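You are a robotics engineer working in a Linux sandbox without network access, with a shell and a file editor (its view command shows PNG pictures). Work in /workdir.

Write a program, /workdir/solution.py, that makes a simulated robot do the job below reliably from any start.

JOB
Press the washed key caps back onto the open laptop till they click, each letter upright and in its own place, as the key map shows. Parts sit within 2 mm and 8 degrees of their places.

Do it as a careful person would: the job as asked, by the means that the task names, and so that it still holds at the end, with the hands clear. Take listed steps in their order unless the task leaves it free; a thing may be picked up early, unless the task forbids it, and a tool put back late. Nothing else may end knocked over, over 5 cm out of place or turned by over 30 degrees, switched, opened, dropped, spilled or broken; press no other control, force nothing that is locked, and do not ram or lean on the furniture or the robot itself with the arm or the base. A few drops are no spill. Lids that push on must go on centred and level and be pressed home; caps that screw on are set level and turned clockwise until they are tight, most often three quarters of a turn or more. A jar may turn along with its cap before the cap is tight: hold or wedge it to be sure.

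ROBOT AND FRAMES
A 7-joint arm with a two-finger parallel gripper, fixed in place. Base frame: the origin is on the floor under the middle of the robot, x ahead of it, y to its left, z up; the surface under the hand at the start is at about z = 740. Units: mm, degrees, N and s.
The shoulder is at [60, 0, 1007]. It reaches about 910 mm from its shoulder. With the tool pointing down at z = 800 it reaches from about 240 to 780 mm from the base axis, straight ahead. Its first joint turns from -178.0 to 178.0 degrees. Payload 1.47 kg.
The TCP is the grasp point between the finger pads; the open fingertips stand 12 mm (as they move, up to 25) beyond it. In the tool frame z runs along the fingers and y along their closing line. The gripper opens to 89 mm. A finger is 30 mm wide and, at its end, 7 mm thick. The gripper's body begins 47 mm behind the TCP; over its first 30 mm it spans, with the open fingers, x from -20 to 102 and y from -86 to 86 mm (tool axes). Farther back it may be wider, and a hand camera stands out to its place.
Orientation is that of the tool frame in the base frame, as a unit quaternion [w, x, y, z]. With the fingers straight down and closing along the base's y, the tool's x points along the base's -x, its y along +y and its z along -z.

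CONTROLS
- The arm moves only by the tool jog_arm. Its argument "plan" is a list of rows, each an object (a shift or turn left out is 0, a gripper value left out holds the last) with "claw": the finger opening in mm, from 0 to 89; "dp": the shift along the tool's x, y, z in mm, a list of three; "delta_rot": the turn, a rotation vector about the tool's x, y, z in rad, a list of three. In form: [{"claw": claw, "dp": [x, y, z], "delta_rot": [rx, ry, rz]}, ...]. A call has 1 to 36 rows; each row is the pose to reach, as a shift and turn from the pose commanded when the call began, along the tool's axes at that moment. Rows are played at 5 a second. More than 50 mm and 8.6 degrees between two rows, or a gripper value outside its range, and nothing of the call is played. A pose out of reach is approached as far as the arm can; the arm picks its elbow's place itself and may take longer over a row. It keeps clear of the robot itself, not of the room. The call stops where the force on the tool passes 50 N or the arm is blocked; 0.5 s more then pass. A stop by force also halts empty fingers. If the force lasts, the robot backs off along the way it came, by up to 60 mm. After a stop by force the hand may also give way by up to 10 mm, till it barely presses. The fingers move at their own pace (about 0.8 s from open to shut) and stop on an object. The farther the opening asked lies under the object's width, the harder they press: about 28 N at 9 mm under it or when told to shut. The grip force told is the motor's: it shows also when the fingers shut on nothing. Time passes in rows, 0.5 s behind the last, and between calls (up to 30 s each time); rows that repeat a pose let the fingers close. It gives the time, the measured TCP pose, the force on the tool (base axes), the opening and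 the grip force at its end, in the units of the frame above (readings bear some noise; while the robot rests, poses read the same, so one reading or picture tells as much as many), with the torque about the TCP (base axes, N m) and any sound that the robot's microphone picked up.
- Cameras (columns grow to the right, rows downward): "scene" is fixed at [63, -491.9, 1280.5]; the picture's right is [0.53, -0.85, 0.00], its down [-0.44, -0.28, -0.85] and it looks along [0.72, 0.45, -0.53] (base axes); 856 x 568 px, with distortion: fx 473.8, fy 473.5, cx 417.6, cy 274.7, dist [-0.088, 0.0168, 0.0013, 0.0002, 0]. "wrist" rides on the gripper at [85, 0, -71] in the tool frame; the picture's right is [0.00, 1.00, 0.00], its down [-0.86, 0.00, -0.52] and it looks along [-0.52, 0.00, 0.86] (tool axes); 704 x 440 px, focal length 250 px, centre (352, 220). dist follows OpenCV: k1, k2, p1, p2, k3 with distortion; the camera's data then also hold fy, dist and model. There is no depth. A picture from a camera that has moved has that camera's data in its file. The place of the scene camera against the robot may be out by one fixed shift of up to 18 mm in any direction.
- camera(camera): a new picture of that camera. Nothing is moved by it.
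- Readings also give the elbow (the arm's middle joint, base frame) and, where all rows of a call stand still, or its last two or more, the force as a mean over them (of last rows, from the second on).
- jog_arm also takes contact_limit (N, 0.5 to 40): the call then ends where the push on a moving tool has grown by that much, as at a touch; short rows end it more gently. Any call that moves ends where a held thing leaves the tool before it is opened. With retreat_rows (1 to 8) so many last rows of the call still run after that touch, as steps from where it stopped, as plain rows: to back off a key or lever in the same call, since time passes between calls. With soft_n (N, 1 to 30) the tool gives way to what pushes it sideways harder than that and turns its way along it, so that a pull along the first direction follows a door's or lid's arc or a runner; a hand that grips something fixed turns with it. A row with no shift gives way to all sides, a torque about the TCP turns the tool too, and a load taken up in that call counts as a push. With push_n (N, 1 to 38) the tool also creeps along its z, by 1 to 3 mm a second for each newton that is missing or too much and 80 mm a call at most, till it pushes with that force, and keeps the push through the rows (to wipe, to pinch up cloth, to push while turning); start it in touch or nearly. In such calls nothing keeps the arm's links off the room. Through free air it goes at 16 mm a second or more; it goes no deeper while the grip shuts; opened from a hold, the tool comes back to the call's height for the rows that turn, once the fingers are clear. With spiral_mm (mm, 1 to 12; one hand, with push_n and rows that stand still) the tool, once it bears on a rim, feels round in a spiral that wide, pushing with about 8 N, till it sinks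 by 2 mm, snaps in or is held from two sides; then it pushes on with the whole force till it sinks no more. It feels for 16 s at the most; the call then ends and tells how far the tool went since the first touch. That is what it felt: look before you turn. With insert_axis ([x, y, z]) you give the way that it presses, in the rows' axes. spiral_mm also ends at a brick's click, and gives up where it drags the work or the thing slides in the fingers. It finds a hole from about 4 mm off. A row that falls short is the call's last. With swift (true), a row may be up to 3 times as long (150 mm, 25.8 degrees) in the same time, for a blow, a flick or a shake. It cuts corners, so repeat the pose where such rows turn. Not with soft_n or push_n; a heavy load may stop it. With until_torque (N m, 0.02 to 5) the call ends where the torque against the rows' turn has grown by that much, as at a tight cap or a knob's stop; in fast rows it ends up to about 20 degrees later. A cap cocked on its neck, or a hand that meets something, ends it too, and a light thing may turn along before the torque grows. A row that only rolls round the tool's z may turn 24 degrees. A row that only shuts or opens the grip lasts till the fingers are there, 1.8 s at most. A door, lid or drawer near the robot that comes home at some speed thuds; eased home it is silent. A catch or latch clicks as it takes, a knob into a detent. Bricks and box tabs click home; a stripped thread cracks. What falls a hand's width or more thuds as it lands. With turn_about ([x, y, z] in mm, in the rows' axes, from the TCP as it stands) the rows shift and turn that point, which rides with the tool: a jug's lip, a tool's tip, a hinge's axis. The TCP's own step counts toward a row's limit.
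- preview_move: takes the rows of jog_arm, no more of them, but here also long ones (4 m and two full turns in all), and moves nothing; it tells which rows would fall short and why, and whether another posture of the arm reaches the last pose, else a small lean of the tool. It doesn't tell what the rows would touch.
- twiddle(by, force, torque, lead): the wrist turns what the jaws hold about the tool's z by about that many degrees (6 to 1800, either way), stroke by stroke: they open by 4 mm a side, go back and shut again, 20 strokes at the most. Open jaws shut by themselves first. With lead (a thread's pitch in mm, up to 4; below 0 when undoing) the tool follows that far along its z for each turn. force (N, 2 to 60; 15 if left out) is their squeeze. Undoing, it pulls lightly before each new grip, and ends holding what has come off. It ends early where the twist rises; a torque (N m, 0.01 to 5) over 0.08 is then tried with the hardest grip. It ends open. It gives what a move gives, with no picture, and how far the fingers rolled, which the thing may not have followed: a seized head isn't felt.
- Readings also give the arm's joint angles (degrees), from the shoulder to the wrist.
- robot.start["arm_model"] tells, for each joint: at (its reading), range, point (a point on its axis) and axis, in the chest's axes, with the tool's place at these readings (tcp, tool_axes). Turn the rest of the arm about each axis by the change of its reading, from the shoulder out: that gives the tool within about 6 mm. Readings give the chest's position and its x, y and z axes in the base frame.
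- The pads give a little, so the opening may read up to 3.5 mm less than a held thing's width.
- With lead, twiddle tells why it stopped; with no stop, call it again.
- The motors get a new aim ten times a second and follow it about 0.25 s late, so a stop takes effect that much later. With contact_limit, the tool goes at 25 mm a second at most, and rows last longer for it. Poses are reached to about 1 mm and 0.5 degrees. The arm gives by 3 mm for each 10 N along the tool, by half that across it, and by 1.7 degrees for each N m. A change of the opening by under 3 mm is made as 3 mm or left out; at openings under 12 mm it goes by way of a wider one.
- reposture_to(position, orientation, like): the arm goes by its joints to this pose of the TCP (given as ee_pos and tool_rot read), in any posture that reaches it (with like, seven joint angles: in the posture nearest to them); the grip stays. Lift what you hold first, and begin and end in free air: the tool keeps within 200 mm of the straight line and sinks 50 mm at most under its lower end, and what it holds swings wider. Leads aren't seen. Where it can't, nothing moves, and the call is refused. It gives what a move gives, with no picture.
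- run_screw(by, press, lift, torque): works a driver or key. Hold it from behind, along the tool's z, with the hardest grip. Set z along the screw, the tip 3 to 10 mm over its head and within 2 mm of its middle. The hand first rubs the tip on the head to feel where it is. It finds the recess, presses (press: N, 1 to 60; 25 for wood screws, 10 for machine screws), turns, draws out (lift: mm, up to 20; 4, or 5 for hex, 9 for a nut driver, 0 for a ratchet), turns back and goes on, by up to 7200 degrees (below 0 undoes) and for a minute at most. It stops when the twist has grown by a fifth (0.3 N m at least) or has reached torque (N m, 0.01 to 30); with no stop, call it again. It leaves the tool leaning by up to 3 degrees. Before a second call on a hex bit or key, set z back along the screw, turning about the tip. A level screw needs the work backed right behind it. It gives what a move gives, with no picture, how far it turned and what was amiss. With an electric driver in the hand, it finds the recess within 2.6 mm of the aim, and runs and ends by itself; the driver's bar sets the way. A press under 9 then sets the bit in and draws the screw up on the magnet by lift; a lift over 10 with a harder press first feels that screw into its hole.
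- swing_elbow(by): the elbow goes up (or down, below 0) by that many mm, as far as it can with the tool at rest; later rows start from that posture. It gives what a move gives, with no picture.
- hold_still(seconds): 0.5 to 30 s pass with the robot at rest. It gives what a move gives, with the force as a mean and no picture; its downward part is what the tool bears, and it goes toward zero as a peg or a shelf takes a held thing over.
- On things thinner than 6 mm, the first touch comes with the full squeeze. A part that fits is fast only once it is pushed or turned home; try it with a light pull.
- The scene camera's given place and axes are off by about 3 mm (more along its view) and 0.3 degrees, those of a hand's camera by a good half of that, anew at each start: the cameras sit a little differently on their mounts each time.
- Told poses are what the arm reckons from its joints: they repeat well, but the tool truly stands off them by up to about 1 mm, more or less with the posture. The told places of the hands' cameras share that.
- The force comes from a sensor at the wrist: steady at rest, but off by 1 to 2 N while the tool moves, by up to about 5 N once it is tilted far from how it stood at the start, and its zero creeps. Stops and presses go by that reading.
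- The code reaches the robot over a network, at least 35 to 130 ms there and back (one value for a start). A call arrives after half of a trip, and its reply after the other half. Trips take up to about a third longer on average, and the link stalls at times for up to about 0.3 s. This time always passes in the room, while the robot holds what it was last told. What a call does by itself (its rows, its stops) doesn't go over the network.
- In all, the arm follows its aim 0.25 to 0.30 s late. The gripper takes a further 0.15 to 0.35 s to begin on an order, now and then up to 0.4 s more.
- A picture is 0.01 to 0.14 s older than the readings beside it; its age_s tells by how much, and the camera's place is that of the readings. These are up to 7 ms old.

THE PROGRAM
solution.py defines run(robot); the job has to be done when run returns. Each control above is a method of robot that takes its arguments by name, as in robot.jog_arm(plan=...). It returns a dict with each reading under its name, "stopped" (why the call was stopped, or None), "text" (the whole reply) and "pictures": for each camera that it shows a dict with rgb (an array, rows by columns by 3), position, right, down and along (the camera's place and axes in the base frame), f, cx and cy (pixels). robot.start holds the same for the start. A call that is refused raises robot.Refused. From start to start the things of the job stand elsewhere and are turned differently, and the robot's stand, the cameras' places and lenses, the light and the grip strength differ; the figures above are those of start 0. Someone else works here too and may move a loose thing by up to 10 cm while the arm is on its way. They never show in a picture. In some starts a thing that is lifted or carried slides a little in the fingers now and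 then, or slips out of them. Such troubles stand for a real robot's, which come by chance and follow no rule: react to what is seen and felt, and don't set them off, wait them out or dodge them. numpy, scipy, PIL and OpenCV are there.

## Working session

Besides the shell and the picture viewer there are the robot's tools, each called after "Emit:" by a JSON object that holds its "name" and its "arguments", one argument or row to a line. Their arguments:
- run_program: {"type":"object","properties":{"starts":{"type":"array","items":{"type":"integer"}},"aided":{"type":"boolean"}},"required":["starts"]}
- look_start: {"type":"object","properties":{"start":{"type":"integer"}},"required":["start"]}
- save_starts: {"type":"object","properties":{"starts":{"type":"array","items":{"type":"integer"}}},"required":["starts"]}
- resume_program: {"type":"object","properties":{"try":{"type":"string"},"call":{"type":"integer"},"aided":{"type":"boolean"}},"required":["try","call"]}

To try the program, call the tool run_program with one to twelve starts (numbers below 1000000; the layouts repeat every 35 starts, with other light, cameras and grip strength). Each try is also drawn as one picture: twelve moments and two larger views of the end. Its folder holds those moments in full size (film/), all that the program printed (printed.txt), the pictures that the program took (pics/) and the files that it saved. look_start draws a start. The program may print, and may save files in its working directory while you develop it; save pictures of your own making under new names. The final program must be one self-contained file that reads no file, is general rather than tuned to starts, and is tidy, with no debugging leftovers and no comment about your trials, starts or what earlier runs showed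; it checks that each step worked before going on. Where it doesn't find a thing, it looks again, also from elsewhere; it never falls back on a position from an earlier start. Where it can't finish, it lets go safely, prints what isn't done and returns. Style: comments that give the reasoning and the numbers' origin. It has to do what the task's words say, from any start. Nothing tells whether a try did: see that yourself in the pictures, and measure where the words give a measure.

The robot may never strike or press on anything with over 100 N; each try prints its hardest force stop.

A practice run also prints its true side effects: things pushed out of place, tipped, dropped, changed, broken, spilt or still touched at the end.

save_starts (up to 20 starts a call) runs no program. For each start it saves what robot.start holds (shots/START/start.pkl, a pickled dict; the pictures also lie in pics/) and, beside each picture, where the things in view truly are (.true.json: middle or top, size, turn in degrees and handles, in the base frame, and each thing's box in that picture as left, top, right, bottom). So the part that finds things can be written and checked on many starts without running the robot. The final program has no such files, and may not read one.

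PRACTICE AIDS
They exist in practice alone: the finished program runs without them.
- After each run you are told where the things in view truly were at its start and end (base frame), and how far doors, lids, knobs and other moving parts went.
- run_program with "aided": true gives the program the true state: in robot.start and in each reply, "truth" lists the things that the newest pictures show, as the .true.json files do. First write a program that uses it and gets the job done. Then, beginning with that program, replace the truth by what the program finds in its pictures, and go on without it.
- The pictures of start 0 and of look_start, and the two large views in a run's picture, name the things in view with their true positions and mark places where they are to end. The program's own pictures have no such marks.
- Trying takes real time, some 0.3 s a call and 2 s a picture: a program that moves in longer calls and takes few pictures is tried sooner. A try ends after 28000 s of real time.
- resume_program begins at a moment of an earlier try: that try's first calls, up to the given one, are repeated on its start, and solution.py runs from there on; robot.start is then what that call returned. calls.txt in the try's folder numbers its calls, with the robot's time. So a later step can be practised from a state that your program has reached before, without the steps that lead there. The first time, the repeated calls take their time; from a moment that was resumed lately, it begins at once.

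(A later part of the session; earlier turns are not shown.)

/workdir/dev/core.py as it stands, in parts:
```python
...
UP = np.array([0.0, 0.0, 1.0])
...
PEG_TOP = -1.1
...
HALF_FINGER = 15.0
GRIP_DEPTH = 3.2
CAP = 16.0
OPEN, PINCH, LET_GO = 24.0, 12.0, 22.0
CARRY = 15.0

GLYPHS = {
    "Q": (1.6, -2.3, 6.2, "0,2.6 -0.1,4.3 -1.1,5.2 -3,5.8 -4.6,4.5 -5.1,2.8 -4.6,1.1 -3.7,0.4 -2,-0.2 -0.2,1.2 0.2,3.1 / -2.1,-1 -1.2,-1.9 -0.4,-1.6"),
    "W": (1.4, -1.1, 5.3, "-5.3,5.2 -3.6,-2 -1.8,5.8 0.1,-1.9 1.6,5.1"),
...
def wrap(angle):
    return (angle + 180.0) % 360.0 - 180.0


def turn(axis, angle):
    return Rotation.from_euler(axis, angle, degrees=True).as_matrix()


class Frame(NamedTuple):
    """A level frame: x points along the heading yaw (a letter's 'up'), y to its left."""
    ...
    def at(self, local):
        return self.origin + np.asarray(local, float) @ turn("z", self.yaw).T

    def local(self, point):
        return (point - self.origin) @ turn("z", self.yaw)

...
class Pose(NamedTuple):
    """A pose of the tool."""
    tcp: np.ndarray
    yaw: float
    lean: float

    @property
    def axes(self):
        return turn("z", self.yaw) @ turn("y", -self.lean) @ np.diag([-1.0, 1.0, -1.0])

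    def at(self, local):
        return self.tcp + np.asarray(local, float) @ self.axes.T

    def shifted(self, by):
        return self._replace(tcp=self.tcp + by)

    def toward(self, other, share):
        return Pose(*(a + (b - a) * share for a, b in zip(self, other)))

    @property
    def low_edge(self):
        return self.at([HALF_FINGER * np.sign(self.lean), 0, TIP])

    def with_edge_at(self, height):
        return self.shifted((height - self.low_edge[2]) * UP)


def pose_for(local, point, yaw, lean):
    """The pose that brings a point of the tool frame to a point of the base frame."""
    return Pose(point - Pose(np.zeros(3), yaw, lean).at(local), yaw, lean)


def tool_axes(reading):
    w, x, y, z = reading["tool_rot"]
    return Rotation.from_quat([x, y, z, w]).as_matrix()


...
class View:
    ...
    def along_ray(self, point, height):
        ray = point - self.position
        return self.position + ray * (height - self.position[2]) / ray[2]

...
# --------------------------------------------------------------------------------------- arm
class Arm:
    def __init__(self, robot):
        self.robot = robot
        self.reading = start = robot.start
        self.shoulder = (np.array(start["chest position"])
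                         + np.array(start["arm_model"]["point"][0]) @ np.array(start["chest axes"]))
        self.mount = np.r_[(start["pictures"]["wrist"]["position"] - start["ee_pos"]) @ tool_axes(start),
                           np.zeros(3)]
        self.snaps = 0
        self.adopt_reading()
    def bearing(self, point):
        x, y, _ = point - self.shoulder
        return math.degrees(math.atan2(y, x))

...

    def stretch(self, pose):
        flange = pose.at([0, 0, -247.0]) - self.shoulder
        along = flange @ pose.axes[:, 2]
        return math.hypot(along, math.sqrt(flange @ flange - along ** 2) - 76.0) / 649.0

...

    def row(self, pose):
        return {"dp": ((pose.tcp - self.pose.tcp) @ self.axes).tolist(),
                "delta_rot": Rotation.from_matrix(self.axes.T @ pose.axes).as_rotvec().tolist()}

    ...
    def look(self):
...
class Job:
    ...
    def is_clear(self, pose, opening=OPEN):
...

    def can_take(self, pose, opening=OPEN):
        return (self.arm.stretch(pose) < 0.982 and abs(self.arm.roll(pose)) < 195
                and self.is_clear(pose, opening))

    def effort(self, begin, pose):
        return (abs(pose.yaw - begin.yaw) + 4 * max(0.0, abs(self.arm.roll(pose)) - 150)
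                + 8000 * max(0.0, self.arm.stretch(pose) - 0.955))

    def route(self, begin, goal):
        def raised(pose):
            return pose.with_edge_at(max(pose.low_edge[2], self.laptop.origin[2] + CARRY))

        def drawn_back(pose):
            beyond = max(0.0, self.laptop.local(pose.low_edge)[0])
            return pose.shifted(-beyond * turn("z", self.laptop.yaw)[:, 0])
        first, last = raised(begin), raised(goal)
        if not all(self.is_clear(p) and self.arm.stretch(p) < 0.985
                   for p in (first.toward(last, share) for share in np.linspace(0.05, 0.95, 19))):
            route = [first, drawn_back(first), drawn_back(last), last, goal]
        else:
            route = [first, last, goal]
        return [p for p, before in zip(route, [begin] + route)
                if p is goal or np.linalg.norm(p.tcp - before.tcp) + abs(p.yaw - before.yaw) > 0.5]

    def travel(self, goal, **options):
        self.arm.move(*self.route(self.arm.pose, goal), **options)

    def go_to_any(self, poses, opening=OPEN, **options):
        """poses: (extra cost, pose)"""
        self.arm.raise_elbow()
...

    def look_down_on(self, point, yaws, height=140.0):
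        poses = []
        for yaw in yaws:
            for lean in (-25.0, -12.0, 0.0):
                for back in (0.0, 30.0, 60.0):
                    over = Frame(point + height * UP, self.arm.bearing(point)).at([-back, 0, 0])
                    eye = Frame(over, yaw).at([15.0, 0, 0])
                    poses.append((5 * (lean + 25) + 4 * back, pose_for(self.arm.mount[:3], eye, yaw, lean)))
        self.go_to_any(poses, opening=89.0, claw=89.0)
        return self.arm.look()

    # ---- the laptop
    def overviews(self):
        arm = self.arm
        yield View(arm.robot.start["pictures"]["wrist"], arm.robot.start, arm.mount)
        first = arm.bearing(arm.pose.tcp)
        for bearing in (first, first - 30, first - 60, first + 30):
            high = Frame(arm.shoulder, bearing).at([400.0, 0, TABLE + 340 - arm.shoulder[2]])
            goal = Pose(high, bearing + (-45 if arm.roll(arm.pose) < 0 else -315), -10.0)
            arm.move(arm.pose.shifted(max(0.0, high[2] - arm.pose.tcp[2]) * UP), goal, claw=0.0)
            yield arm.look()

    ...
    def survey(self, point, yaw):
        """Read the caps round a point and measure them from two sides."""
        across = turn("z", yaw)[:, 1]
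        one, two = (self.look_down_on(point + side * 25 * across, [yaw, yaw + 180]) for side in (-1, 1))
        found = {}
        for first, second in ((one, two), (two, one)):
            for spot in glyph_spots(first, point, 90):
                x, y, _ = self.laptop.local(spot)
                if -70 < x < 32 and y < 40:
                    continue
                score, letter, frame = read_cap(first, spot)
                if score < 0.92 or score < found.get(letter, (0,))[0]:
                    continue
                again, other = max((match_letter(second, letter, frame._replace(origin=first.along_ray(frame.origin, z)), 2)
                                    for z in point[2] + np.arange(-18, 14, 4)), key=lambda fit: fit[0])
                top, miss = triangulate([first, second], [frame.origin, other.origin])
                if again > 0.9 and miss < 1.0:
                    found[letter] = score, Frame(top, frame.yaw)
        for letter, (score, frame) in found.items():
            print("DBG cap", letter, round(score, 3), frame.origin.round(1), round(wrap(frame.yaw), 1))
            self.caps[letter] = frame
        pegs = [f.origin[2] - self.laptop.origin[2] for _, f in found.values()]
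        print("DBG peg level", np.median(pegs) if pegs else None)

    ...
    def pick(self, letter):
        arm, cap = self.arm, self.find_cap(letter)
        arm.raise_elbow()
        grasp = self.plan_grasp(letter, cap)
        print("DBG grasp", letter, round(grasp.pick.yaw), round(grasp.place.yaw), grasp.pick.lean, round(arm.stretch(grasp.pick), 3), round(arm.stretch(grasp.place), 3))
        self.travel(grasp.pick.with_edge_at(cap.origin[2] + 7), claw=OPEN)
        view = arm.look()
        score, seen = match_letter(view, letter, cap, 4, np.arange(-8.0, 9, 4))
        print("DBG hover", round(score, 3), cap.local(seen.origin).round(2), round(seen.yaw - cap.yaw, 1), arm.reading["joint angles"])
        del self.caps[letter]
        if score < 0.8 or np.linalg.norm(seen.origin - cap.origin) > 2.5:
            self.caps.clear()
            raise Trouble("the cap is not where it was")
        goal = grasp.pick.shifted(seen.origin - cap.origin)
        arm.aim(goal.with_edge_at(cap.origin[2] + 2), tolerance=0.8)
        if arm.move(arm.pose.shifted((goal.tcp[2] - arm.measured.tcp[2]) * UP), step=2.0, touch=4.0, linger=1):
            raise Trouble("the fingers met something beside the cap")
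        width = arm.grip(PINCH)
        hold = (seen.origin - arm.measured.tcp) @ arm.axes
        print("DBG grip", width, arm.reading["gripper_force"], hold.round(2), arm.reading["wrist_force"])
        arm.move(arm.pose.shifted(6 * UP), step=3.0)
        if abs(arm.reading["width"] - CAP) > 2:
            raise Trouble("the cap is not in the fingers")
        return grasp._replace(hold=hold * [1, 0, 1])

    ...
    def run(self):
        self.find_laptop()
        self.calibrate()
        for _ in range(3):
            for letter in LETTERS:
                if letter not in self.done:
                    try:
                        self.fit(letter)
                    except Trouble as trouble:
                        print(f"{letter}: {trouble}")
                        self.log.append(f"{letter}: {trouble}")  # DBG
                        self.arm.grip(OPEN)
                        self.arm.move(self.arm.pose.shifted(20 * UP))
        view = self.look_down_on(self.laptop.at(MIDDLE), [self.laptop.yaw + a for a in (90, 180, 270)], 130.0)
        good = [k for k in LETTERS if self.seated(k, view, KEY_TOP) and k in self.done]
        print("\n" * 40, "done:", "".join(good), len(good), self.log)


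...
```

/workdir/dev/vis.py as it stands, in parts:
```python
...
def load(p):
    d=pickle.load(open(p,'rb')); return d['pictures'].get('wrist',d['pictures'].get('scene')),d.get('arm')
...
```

```bash
cd /workdir; for s in 1 2 3 24; do echo == $s; python3 - <<E
import pickle,glob
st=pickle.load(open('shots/$s/start.pkl','rb')); print('start',st['joint angles'],st['ee_pos'])
for i in range(1,13):
    p,r,m=pickle.load(open(f'runs/010_start$s/v{i}.pkl','rb')); print(i,r['joint angles'],r['ee_pos'],r['elbow'])
E
grep -n "elbow" runs/010_start$s/printed.txt | head -5; done; python3 - <<E
import pickle
for s in range(35):
    st=pickle.load(open(f'/workdir/shots/{s}/start.pkl','rb')); print(s,st['joint angles'],st['ee_pos'],st['tool_rot'])
print(st['arm_model'])
E
```

```text
== 1
start [78.1, -41.6, -58.0, 110.0, -34.4, 94.3, -154.8] [460.3, -43.6, 1087.1]
1 [-10.4, 58.5, -45.8, 64.0, 55.2, 92.6, -144.3] [610.3, -280.9, 831.2] [318.1, -85.1, 1129.0]
2 [-3.1, 36.8, -28.0, 97.2, 21.0, 51.7, -129.6] [586.5, -262.5, 809.5] [270.9, -36.0, 1213.9]
3 [19.1, 32.8, -47.5, 112.7, 32.2, 48.4, -46.2] [541.6, -217.9, 809.4] [251.1, 25.0, 1234.0]
4 [19.7, 35.6, -43.0, 106.4, 31.1, 50.2, 51.4] [586.8, -172.5, 809.1] [262.1, 33.9, 1223.1]
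5 [21.5, -7.9, -22.5, 143.6, -7.6, 19.0, 5.3] [540.1, -3.4, 918.3] [75.0, -16.1, 1304.0]
6 [5.1, 9.6, -5.6, 150.7, 18.5, -5.4, -12.5] [517.7, -37.8, 798.9] [159.8, 4.1, 1287.1]
7 [31.0, 11.3, -24.6, 149.9, 15.8, -4.7, -1.7] [523.1, 12.0, 798.4] [161.0, 34.9, 1285.0]
8 [5.9, 20.1, -7.9, 134.1, 19.0, 1.2, -13.4] [597.1, -47.2, 798.4] [209.2, 7.8, 1264.1]
9 [19.0, 21.1, -15.6, 133.4, 16.1, 1.8, -4.0] [602.6, 2.4, 799.1] [209.0, 36.1, 1262.0]
10 [23.4, 27.1, -22.8, 114.4, 15.1, 41.4, 0.9] [587.7, 16.2, 791.8] [230.1, 50.8, 1246.0]
11 [0.3, 38.0, -20.8, 95.5, 16.9, 49.2, -27.6] [632.5, -175.3, 795.5] [279.1, -18.1, 1208.0]
12 [0.6, 37.4, -21.2, 95.5, 16.2, 50.0, -27.0] [630.9, -175.2, 801.1] [277.1, -17.0, 1209.9]
2:DBG elbow [49.4, -22.6, -45.0, 112.0, -15.8, 84.6, -171.7] [37.1, -82.8, 1291.8] [-0.2  0.4 -0.2]
7:DBG elbow [-23.9, 51.1, -18.5, 65.9, 34.6, 83.2, -136.9] [290.0, -120.2, 1151.9] [-0. -0. -0.]
10:DBG elbow [4.1, 26.5, -30.4, 113.8, 18.7, 44.3, -37.2] [233.0, -14.0, 1248.9] [ 0.2 -0.1 -0. ]
17:DBG elbow [4.8, 24.7, -24.4, 121.1, 16.5, 37.2, 59.0] [227.0, -8.0, 1253.1] [ 0.3 -0.3  0.9]
91:DBG elbow [-11.3, 40.0, -13.6, 89.4, 11.2, 52.0, 61.5] [280.8, -56.9, 1199.1] [-0.5  0.5 -0.5]
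== 2
start [70.2, -22.5, -36.9, 118.3, -13.4, 80.3, -142.3] [413.2, 167.1, 1063.5]
1 [-4.1, 50.4, -40.9, 76.3, 49.9, 85.2, -143.1] [609.2, -227.0, 830.7] [308.1, -52.1, 1162.9]
2 [7.8, 34.8, -34.1, 102.9, 24.7, 49.9, -127.9] [587.9, -211.7, 809.6] [265.0, -1.9, 1223.1]
3 [31.0, 32.9, -53.9, 116.7, 36.1, 48.5, -43.9] [542.9, -166.5, 809.5] [240.9, 59.1, 1235.9]
4 [17.3, 29.7, -33.1, 110.0, 21.9, 46.7, 62.2] [588.3, -121.3, 809.8] [244.0, 27.0, 1240.0]
5 [37.2, -7.9, -32.6, 142.5, -18.1, 19.9, 20.0] [541.5, 44.2, 919.2] [80.0, -19.9, 1302.9]
6 [105.8, -8.5, -104.5, 159.8, 19.4, -6.7, -34.1] [470.0, 3.5, 799.1] [124.1, -40.0, 1294.9]
7 [115.0, -4.9, -104.6, 161.8, 19.9, -8.5, -24.7] [458.2, 51.8, 799.3] [122.0, -13.0, 1298.0]
8 [156.1, -14.4, -154.6, 144.9, 5.0, -2.2, -19.2] [548.2, 22.2, 799.1] [178.1, -26.9, 1279.0]
9 [174.0, -12.4, -166.0, 146.8, 1.9, -3.6, -8.7] [535.8, 71.1, 799.4] [172.9, 1.1, 1281.9]
10 [161.9, -16.9, -152.2, 130.2, -13.3, 35.4, 4.9] [513.8, 80.2, 792.3] [191.0, -17.1, 1273.9]
11 [140.6, -38.7, -147.9, 98.5, -25.8, 50.2, 3.7] [631.9, -125.0, 795.9] [246.1, -117.0, 1207.9]
12 [140.1, -38.4, -147.1, 98.4, -25.9, 50.9, 3.8] [631.7, -124.9, 801.0] [244.1, -116.9, 1209.0]
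2:DBG elbow [56.2, -19.5, -26.0, 118.5, -8.5, 79.2, -146.8] [50.1, -57.1, 1299.1] [ 0.   0.  -0.1]
7:DBG elbow [-13.6, 45.5, -24.9, 77.4, 38.7, 79.4, -138.3] [291.1, -78.1, 1178.0] [ 0.3  0.5 -0.2]
10:DBG elbow [0.6, 21.7, -20.3, 118.2, 11.2, 41.9, -26.9] [214.0, -17.0, 1260.8] [ 0.7  1.  -0.2]
20:DBG elbow [105.8, -8.5, -104.5, 159.8, 19.4, -6.7, -34.1] [124.1, -40.0, 1294.9] [-0.1  0.3  0.1]
32:DBG elbow [115.0, -4.9, -104.6, 161.8, 19.9, -8.5, -24.7] [122.0, -13.0, 1298.0] [-0.1  0.   0.3]
== 3
start [-37.2, -14.0, 12.0, 111.3, 2.9, 82.4, 154.1] [434.7, -161.2, 1088.3]
1 [-23.6, 28.6, 18.0, 105.4, -43.7, 52.4, 110.7] [611.0, -153.9, 831.5] [235.2, -59.0, 1240.1]
2 [-42.2, 30.1, 26.9, 106.8, -17.9, 47.4, 83.9] [587.8, -172.1, 812.2] [215.0, -108.1, 1237.0]
3 [-64.6, 30.9, 44.0, 112.9, -29.2, 47.6, -4.4] [542.1, -217.6, 811.8] [170.8, -150.0, 1239.0]
4 [-53.1, 37.5, 32.1, 97.3, -24.4, 52.0, -101.0] [587.7, -262.1, 811.6] [211.1, -154.1, 1212.1]
5 [-41.4, -10.1, 42.0, 143.2, 18.4, 19.9, -14.4] [540.0, -4.9, 920.9] [73.0, 35.0, 1301.8]
6 [1.1, -1.3, 10.1, 155.8, 102.5, -5.5, -90.5] [418.6, -28.9, 801.2] [105.0, 10.0, 1301.0]
7 [15.5, -2.4, 5.5, 163.4, 66.6, -10.1, -45.2] [420.4, 20.7, 802.0] [96.9, 15.1, 1302.0]
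8 [-27.8, 16.2, 33.6, 130.1, 134.9, -15.6, -133.6] [498.3, -31.9, 802.8] [182.9, -31.8, 1276.0]
9 [-10.5, 15.5, 25.1, 131.1, 128.9, -16.3, -118.4] [499.9, 17.5, 802.2] [185.9, -1.0, 1277.0]
10 [-24.4, 31.7, 40.9, 112.5, 144.4, -40.2, -139.6] [486.3, 31.4, 795.1] [245.2, -46.2, 1234.8]
11 [-33.9, 83.7, 84.1, 38.9, 97.7, -83.7, -175.3] [636.4, -175.0, 798.1] [331.0, -119.0, 1033.8]
12 [-33.0, 83.4, 84.1, 37.0, 97.9, -84.2, -176.2] [636.8, -175.0, 802.8] [333.1, -115.1, 1034.9]
8:DBG elbow [-42.5, 24.3, 19.5, 113.8, -11.6, 43.7, -16.3] [194.1, -98.8, 1253.9] [0.3 0.5 0.4]
15:DBG elbow [-46.1, 25.3, 27.3, 121.0, -18.7, 37.7, -96.1] [192.9, -103.9, 1252.1] [0.5 0.5 1. ]
18:DBG elbow [-41.4, -10.1, 42.0, 143.2, 18.4, 19.9, -14.4] [73.0, 35.0, 1301.8] [ 0.4  0.  -0.5]
55:DBG elbow [-33.0, 83.4, 84.1, 37.0, 97.9, -84.2, -176.2] [333.1, -115.1, 1034.9] [ 0.1 -0.2  0.7]
57:DBG elbow [-39.5, 65.5, 52.4, 60.8, 129.0, -58.9, -172.4] [301.9, -146.2, 1098.9] [ 0.3  0.3 -0.5]
== 24
start [50.2, -18.8, -36.3, 119.9, -11.3, 75.7, -161.7] [459.2, 57.2, 1040.4]
1 [1.3, 28.1, -30.7, 113.9, 55.9, 28.9, -71.1] [598.6, -264.5, 831.6] [238.0, -23.0, 1244.0]
2 [-11.6, 50.0, -25.5, 73.7, 22.1, 61.2, -129.9] [638.8, -313.0, 808.8] [305.0, -73.1, 1159.1]
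3 [7.0, 43.5, -42.6, 94.1, 34.2, 56.0, -47.8] [593.4, -268.9, 808.9] [292.0, -7.0, 1193.2]
4 [-0.3, 42.4, -27.1, 87.7, 21.9, 55.3, 56.0] [638.4, -223.8, 808.7] [291.9, -24.9, 1192.0]
5 [11.7, 2.3, -17.8, 132.6, 9.2, 20.6, -14.2] [590.4, -55.6, 918.7] [124.0, -3.1, 1298.0]
6 [12.7, 25.0, -16.0, 127.0, 14.7, 4.4, -1.6] [629.3, -57.5, 799.1] [228.9, 23.0, 1250.9]
7 [22.4, 27.2, -21.0, 124.7, 13.2, 6.0, 6.4] [641.2, -9.9, 798.7] [231.0, 50.1, 1245.1]
8 [7.9, 36.0, -14.2, 107.8, 15.0, 12.7, -2.1] [706.8, -76.6, 799.2] [273.0, 17.0, 1213.9]
9 [15.0, 37.7, -17.3, 105.5, 13.4, 14.2, 4.7] [718.5, -27.7, 799.3] [275.0, 42.1, 1208.0]
10 [10.3, 46.5, -15.6, 80.0, 13.6, 55.2, 1.1] [705.6, -11.0, 792.9] [306.1, 30.1, 1172.1]
11 [-10.5, 49.7, -14.2, 73.5, 12.8, 58.5, -26.6] [681.5, -224.9, 795.9] [309.9, -59.1, 1157.9]
12 [-10.6, 49.4, -14.2, 73.1, 12.7, 59.1, -26.6] [681.5, -226.3, 800.4] [309.1, -60.0, 1159.0]
2:DBG elbow [26.2, -15.3, -15.9, 120.1, -4.3, 74.7, -168.0] [40.1, -26.2, 1303.2] [ 0.   0.  -0.1]
9:DBG elbow [-16.8, 35.3, -12.0, 95.4, 9.0, 50.1, -32.3] [258.9, -70.9, 1216.0] [ 0.5 -0.5  0.6]
171:DBG elbow [-21.7, 45.2, -5.2, 79.3, 4.3, 55.7, 151.8] [286.1, -95.1, 1175.8] [-0.3 -0.2 -0.5]
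0 [54.7, -14.3, -20.9, 119.6, -5.2, 73.8, -144.1] [411.0, 213.0, 1034.9] [0.0, 0.0, 1.0, 0.0]
1 [78.1, -41.6, -58.0, 110.0, -34.4, 94.3, -154.8] [460.3, -43.6, 1087.1] [0.0, 0.001, 1.0, 0.0]
2 [70.2, -22.5, -36.9, 118.3, -13.4, 80.3, -142.3] [413.2, 167.1, 1063.5] [0.0, 0.001, 1.0, 0.0]
3 [-37.2, -14.0, 12.0, 111.3, 2.9, 82.4, 154.1] [434.7, -161.2, 1088.3] [0.0, 0.0, 1.0, 0.0]
4 [43.5, -16.4, 0.8, 126.7, 0.2, 69.7, -135.9] [340.1, 273.5, 1009.9] [0.0, 0.0, 1.0, 0.0]
5 [39.8, -10.7, -0.8, 113.6, 0.0, 77.2, -140.8] [389.5, 266.8, 1056.8] [-0.001, 0.002, 1.0, 0.001]
6 [-35.4, -22.1, 19.2, 127.4, 7.4, 73.6, 160.3] [422.9, -82.6, 1028.2] [0.001, -0.001, 1.0, -0.001]
7 [78.0, -46.2, -42.9, 120.0, -29.6, 96.5, -138.3] [387.6, 55.0, 1096.2] [0.0, 0.0, 1.0, 0.0]
8 [-38.8, -2.8, 1.0, 99.6, 0.1, 83.1, 142.2] [426.6, -283.8, 1091.6] [0.0, 0.0, 1.0, 0.0]
9 [52.6, -20.3, 0.5, 123.9, 0.2, 76.4, -126.9] [284.3, 299.9, 1047.9] [0.0, 0.0, 1.0, 0.0]
10 [85.1, -40.5, -64.1, 120.0, -36.1, 82.2, -146.7] [471.6, 18.0, 1013.9] [0.0, 0.001, 1.0, 0.0]
11 [-44.9, -15.3, 22.2, 121.3, 6.0, 73.0, 154.8] [441.5, -138.7, 1029.4] [0.0, 0.0, 1.0, 0.0]
12 [-35.4, -5.8, -2.3, 103.0, -0.2, 82.9, 142.3] [414.0, -274.7, 1091.3] [0.0, 0.0, 1.0, 0.0]
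13 [64.7, -29.1, -30.1, 130.2, -14.6, 75.9, -138.6] [372.4, 163.3, 1028.0] [0.0, 0.0, 1.0, 0.0]
14 [88.7, -39.0, -64.4, 123.0, -35.4, 78.7, -141.7] [464.6, 60.0, 997.4] [0.001, 0.0, 1.0, 0.0]
15 [54.5, 0.6, 1.9, 96.2, 0.0, 83.3, -123.5] [325.9, 400.5, 1089.7] [0.0, 0.0, 1.0, 0.0]
16 [42.9, 2.1, 1.6, 104.9, -0.1, 73.0, -135.5] [409.3, 342.8, 1024.7] [0.0, 0.0, 1.0, 0.0]
17 [79.9, -44.0, -61.8, 116.8, -37.9, 88.2, -152.0] [466.5, -36.4, 1038.5] [0.001, 0.0, 1.0, -0.001]
18 [-45.2, -27.2, -0.8, 123.9, -0.3, 83.3, 134.1] [294.0, -243.9, 1081.8] [0.0, 0.0, 1.0, 0.0]
19 [-43.5, -15.3, 21.9, 111.2, 5.8, 83.1, 157.0] [446.0, -123.7, 1090.7] [0.0, 0.0, 1.0, 0.001]
20 [79.3, -46.5, -43.7, 123.9, -30.1, 93.0, -135.8] [385.1, 71.2, 1074.1] [0.0, 0.0, 1.0, 0.0]
21 [45.9, -1.6, 0.8, 99.3, 0.0, 82.4, -133.3] [381.8, 342.4, 1086.1] [0.0, -0.001, 1.0, 0.0]
22 [-99.9, -51.4, 53.0, 122.3, 38.7, 93.7, 122.7] [401.3, -123.6, 1050.3] [0.0, 0.001, 1.0, 0.0]
23 [-97.8, -55.2, 51.0, 123.3, 40.0, 96.8, 123.1] [395.5, -101.7, 1054.0] [0.0, 0.0, 1.0, 0.0]
24 [50.2, -18.8, -36.3, 119.9, -11.3, 75.7, -161.7] [459.2, 57.2, 1040.4] [0.0, 0.001, 1.0, 0.0]
25 [31.3, 1.2, 4.4, 107.4, 0.0, 71.3, -144.2] [453.1, 282.7, 1016.0] [-0.001, 0.001, 1.0, 0.001]
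26 [51.2, 2.2, 2.1, 99.3, -0.1, 78.5, -126.6] [353.4, 393.6, 1058.7] [0.0, 0.0, 1.0, 0.0]
27 [67.1, -19.4, -31.1, 118.5, -10.0, 78.4, -140.6] [401.8, 199.8, 1057.6] [0.0, 0.0, 1.0, 0.0]
28 [-37.5, -21.1, 10.4, 116.8, 3.8, 84.0, 151.8] [397.2, -153.6, 1093.0] [0.0, -0.001, 1.0, 0.0]
29 [-32.2, 1.2, -2.9, 107.8, 0.1, 70.9, 144.8] [456.1, -278.3, 1014.1] [0.001, 0.0, 1.0, 0.0]
30 [37.0, 1.9, 2.9, 108.2, -0.1, 69.9, -140.1] [433.7, 311.8, 1006.2] [0.0, 0.0, 1.0, 0.0]
31 [70.3, -19.6, -37.3, 121.2, -12.1, 74.9, -142.1] [417.1, 182.7, 1034.0] [0.0, 0.0, 1.0, 0.0]
32 [57.6, -15.4, 2.9, 127.7, 1.0, 67.6, -119.9] [252.6, 345.2, 998.0] [-0.001, 0.001, 1.0, 0.001]
33 [65.2, -16.1, -30.9, 115.8, -8.4, 78.2, -143.0] [416.5, 201.9, 1059.5] [0.0, 0.0, 1.0, 0.0]
34 [53.2, -16.0, -16.9, 112.8, -4.7, 82.6, -142.5] [394.1, 218.5, 1088.0] [0.0, 0.0, 1.0, 0.0]
{'at': [53.16, -16.05, -16.89, 112.82, -4.67, 82.58, -142.47], 'range': [[-175.0, 175.0], [-116.0, 118.0], [-175.0, 175.0], [-3.0, 181.0], [-175.0, 175.0], [-95.0, 178.0], [-175.0, 175.0]], 'point': [[60.0, 0.0, 0.0], [60.0, 0.0, 0.0], [11.4, -64.8, 281.6], [52.6, -35.3, 295.5], [333.8, 172.5, 327.9], [333.8, 172.5, 327.9], [394.2, 218.7, 230.9]], 'axis': [[0.0, 0.0, 1.0], [-0.8003, 0.5996, 0.0], [-0.1657, -0.2212, 0.961], [-0.5983, 0.7972, 0.0803], [0.7868, 0.6035, -0.129], [-0.6087, 0.7934, -0.0005], [0.0004, -0.0002, -1.0]], 'slides': [False, False, False, False, False, False, False], 'tcp': [394.2, 218.7, 81.1], 'tool_axes': [[-1.0, 0.0006, -0.0004], [0.0006, 1.0, -0.0002], [0.0004, -0.0002, -1.0]]}
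```

```bash
cd /workdir; cat > dev/t8.py <<'E'
import sys; sys.path.insert(0,'dev')
from core import *
import pickle,glob
SH=np.array([60,0,1007.])
def posture(pose):
    axes=pose.axes
    wrist = flange = pose.at([0, 0, -247.0]) - SH
    for _ in range(4):
        reach=np.linalg.norm(wrist)
        slope=math.asin(wrist[2]/reach)-math.acos(min(1.0,(reach**2+351.2**2-297.7**2)/(2*reach*351.2)))-math.atan2(77.5,342.5)
        forearm=np.r_[math.cos(slope)*wrist[:2]/np.hypot(*wrist[:2]),math.sin(slope)]@axes
        wrist=flange-76*axes[:,:2]@forearm[:2]/np.hypot(*forearm[:2])
    return np.linalg.norm(wrist)/649, math.degrees(math.acos(forearm[2])), math.degrees(math.atan2(-forearm[1],forearm[0]))
for f in sorted(glob.glob('runs/010_start24/v*.pkl'))[::2]+sorted(glob.glob('runs/010_start1/v*.pkl'))[::5]:
    p,r,m=pickle.load(open(f,'rb'))
    A=tool_axes(r); pose=Pose(np.array(r['ee_pos']),math.degrees(math.atan2(-A[0,1],A[1,1])),math.degrees(math.asin(-A[2,0])))
    print(np.round(posture(pose),2),r['joint angles'],round(pose.yaw),round(pose.lean))
E
python3 dev/t8.py
```

```text
[  0.69  20.28 -57.72] [1.3, 28.1, -30.7, 113.9, 55.9, 28.9, -71.1] -180 -25
[  0.9   57.7  -19.86] [-10.5, 49.7, -14.2, 73.5, 12.8, 58.5, -26.6] 180 0
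[ 0.8  47.48  7.41] [8.8, 37.4, -14.9, 95.7, 12.1, 48.3, -0.2] 169 0
[  0.92  59.52 -21.59] [-13.3, 51.0, -12.8, 70.1, 11.5, 60.3, -27.4] -180 0
[ 0.94 52.58  4.93] [-0.6, 56.1, -12.7, 64.0, 12.3, 53.3, -1.0] 167 -8
[  0.91  49.75 -29.78] [-20.4, 50.5, -9.3, 72.8, 13.8, 50.3, -34.3] -180 -8
[  0.91  50.25 -29.74] [-20.4, 50.1, -9.3, 72.7, 13.7, 50.8, -34.2] -180 -8
[  0.79  30.99 -30.8 ] [-15.5, 37.3, -7.4, 98.2, 18.9, 32.0, -35.9] -180 -15
[ 0.95 54.73 12.64] [5.4, 59.0, -13.4, 58.9, 11.9, 55.1, 6.6] 166 -8
[  0.85  43.83 -26.22] [-15.9, 41.8, -9.2, 87.3, 13.2, 44.5, -31.3] -180 -8
[ 0.93 60.05  8.52] [2.8, 53.4, -12.4, 67.0, 11.6, 60.7, 2.9] 167 0
[  0.81  49.39 -27.33] [7.0, 43.5, -42.6, 94.1, 34.2, 56.0, -47.8] -180 0
[ 0.94 61.55 99.19] [12.4, 57.2, -24.6, 63.4, 23.1, 63.8, 88.8] 79 0
[ 0.86 52.6  67.66] [-2.4, 45.7, -26.9, 84.4, 23.1, 55.5, 54.7] 90 0
[   0.96   47.76 -170.43] [13.4, 66.8, -38.2, 55.2, 40.2, 53.6, 172.4] -13 15
[ 0.91 67.93 55.33] [-15.8, 51.3, -20.0, 69.8, 30.4, 71.5, 47.7] 90 15
[  0.88  55.14 154.22] [1.0, 52.9, -39.1, 78.0, 34.9, 61.3, 136.0] 0 0
[  0.88  55.69 154.08] [0.9, 52.6, -39.2, 77.8, 34.6, 61.8, 136.1] 0 0
[   0.95   46.76 -171.88] [5.8, 62.7, -26.3, 58.0, 27.1, 49.6, 175.6] -15 15
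[  0.83  35.82 140.23] [-13.0, 42.5, -21.3, 90.2, 33.8, 40.5, 128.1] 0 15
[  0.58  20.54 -13.11] [11.7, 2.3, -17.8, 132.6, 9.2, 20.6, -14.2] -180 -25
[ 0.65  7.84 48.44] [22.4, 27.2, -21.0, 124.7, 13.2, 6.0, 6.4] 166 -25
[ 0.75 14.53 28.46] [15.0, 37.7, -17.3, 105.5, 13.4, 14.2, 4.7] 166 -25
[   0.93   79.32 -130.82] [-10.4, 58.5, -45.8, 64.0, 55.2, 92.6, -144.3] -91 -25
[  0.82  49.25 -18.81] [-1.9, 39.2, -20.6, 93.3, 16.6, 50.6, -29.0] -180 0
[ 0.81 48.54 -0.83] [8.2, 38.7, -18.0, 94.0, 14.7, 49.7, -9.9] 174 0
[ 0.85 51.62 66.41] [-12.7, 41.7, -14.0, 87.5, 11.8, 52.1, 59.4] 90 0
[ 0.82 48.9  95.24] [10.4, 38.7, -11.9, 92.9, 9.9, 49.5, 89.2] 85 0
[ 0.8  47.57 68.81] [-9.0, 36.2, -14.6, 96.9, 11.4, 48.2, 61.4] 90 0
[ 0.76 44.14 94.49] [12.5, 31.9, -12.6, 104.5, 9.5, 44.5, 88.2] 87 0
[ 0.76 44.55 71.04] [-5.9, 31.5, -15.0, 104.8, 10.9, 44.7, 63.8] 90 0
[ 0.5  18.91  0.15] [-10.1, -7.6, 10.2, 143.8, 3.4, 19.0, -2.4] 180 -25
[ 0.65  4.32 79.28] [3.0, 20.1, -4.6, 133.2, -20.7, 2.2, 26.1] 173 -25
[  0.79  47.07 -24.53] [-33.5, 34.6, 10.4, 98.7, -8.0, 47.4, -19.5] 180 0
[  0.66   5.5  175.77] [5.1, 9.6, -5.6, 150.7, 18.5, -5.4, -12.5] 174 -25
[  0.66   5.32 175.18] [-5.7, 9.5, -4.8, 149.8, -30.3, -4.9, 27.0] 174 -25
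[  0.64   6.01 150.76] [31.0, 11.3, -24.6, 149.9, 15.8, -4.7, -1.7] 174 -25
```

```bash
cd /workdir; python3 - <<'E'
s=open('dev/core.py').read()
a=s.index("    def stretch(self, pose):"); b=s.index("    def row(self, pose):")
s=s[:a]+'''    def posture(self, pose):
        """What the arm needs for a pose with its elbow up: the share of its full stretch, the
        bend of its wrist and the roll of its last joint."""
        axes = pose.axes
        wrist = flange = pose.at([0, 0, -FLANGE]) - self.shoulder
        for _ in range(3):
            reach = np.linalg.norm(wrist)
            cosine = (reach ** 2 + FOREARM ** 2 - UPPER_ARM ** 2) / (2 * reach * FOREARM)
            slope = math.asin(wrist[2] / reach) - math.acos(min(1.0, cosine)) - FOREARM_KINK
            forearm = np.r_[math.cos(slope) * wrist[:2] / np.hypot(*wrist[:2]), math.sin(slope)] @ axes
            wrist = flange - WRIST_OFFSET * axes[:, :2] @ forearm[:2] / np.hypot(*forearm[:2])
        natural = self.bearing(pose.tcp) - 180 - pose.yaw
        return Posture(np.linalg.norm(wrist) / (UPPER_ARM + FOREARM), math.degrees(math.acos(forearm[2])),
                       natural + wrap(math.degrees(math.atan2(-forearm[1], forearm[0])) - natural))

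'''+s[b:]
s=s.replace('''class Arm:
''','''class Posture(NamedTuple):
    stretch: float
    bend: float
    roll: float


class Arm:
''')
s=s.replace("CARRY = 15.0\n","CARRY = 15.0\nUPPER_ARM, FOREARM, WRIST_OFFSET, FLANGE = 297.7, 351.2, 76.0, 247.0\nFOREARM_KINK = math.radians(12.7)\n")
s=s.replace("GRIP_DEPTH = 3.2","GRIP_DEPTH = 5.0")
a=s.index("    def can_take(self"); b=s.index("    def travel(self")
s=s[:a]+'''    def can_take(self, pose, opening=OPEN):
        stretch, bend, roll = self.arm.posture(pose)
        return stretch < 0.982 and bend > 17 and abs(roll) < 195 and self.is_clear(pose, opening)

    def effort(self, begin, pose):
        stretch, bend, roll = self.arm.posture(pose)
        return (abs(pose.yaw - begin.yaw) + 4 * max(0.0, abs(roll) - 150) + 10 * max(0.0, 28 - bend)
                + 8000 * max(0.0, stretch - 0.955))

    def route(self, begin, goal, opening=OPEN):
        def raised(pose):
            return pose.with_edge_at(max(pose.low_edge[2], self.laptop.origin[2] + CARRY))

        def drawn_back(pose):
            beyond = max(0.0, self.laptop.local(pose.low_edge)[0] + 20)
            return pose.shifted(-beyond * turn("z", self.laptop.yaw)[:, 0])

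        def upright(pose):
            return raised(pose._replace(lean=0.0))
        first, last = raised(begin), raised(goal)
        for between in ([], [upright(first), upright(last)], [drawn_back(first), drawn_back(last)],
                        [drawn_back(first), upright(drawn_back(first)), upright(drawn_back(last)), drawn_back(last)]):
            stops = [first, *between, last]
            if all(self.can_take(a.toward(b, share), opening) for a, b in zip(stops, stops[1:])
                   for share in np.linspace(0.1, 0.9, 9) if a.differs(b)):
                break
        return [p for p, before in zip(stops, [begin] + stops) if p.differs(before) and p.differs(goal)] + [goal]

'''+s[b:]
s=s.replace('''    @property
    def low_edge(self):''','''    def differs(self, other):
        return np.linalg.norm(self.tcp - other.tcp) + abs(self.yaw - other.yaw) + abs(self.lean - other.lean) > 0.5

    @property
    def low_edge(self):''')
a=s.index("    def look_down_on(self"); b=s.index("    # ---- the laptop")
s=s[:a]+'''    def look_down_on(self, point, yaws, height=140.0):
        poses = []
        for yaw in yaws:
            for lean in (-20.0, -10.0, 0.0, 10.0):
                for back in (0.0, 30.0, 60.0):
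                    over = Frame(point + height * UP, self.arm.bearing(point)).at([-back, 0, 0])
                    eye = Frame(over, yaw).at([-height * math.tan(math.radians(13 + lean)), 0, 0])
                    poses.append((5 * abs(lean + 10) + 4 * back, pose_for(self.arm.mount[:3], eye, yaw, lean)))
        self.go_to_any(poses, opening=89.0, claw=89.0)
        return self.arm.look()

'''+s[b:]
s=s.replace("arm.roll(arm.pose)","arm.posture(arm.pose).roll")
s=s.replace("round(arm.stretch(grasp.pick), 3), round(arm.stretch(grasp.place), 3)","np.round(arm.posture(grasp.pick), 2), np.round(arm.posture(grasp.place), 2)")
s=s.replace('''print("\\n" * 40, "done:"''','''print(" " * 2500, "done:"''')
s=s.replace('''                    found[letter] = score, Frame(top, frame.yaw)
''','''                    peg = self.laptop.origin[2] + PEG_TOP
                    print("DBG level", letter, round(top[2] - peg, 1))
                    if abs(top[2] - peg) < 2.5:
                        top = (first.along_ray(frame.origin, peg) + second.along_ray(other.origin, peg)) / 2
                    found[letter] = score, Frame(top, frame.yaw)
''')
open('dev/core.py','w').write(s)
E
cp dev/core.py solution.py
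```

```text
(no output)
```

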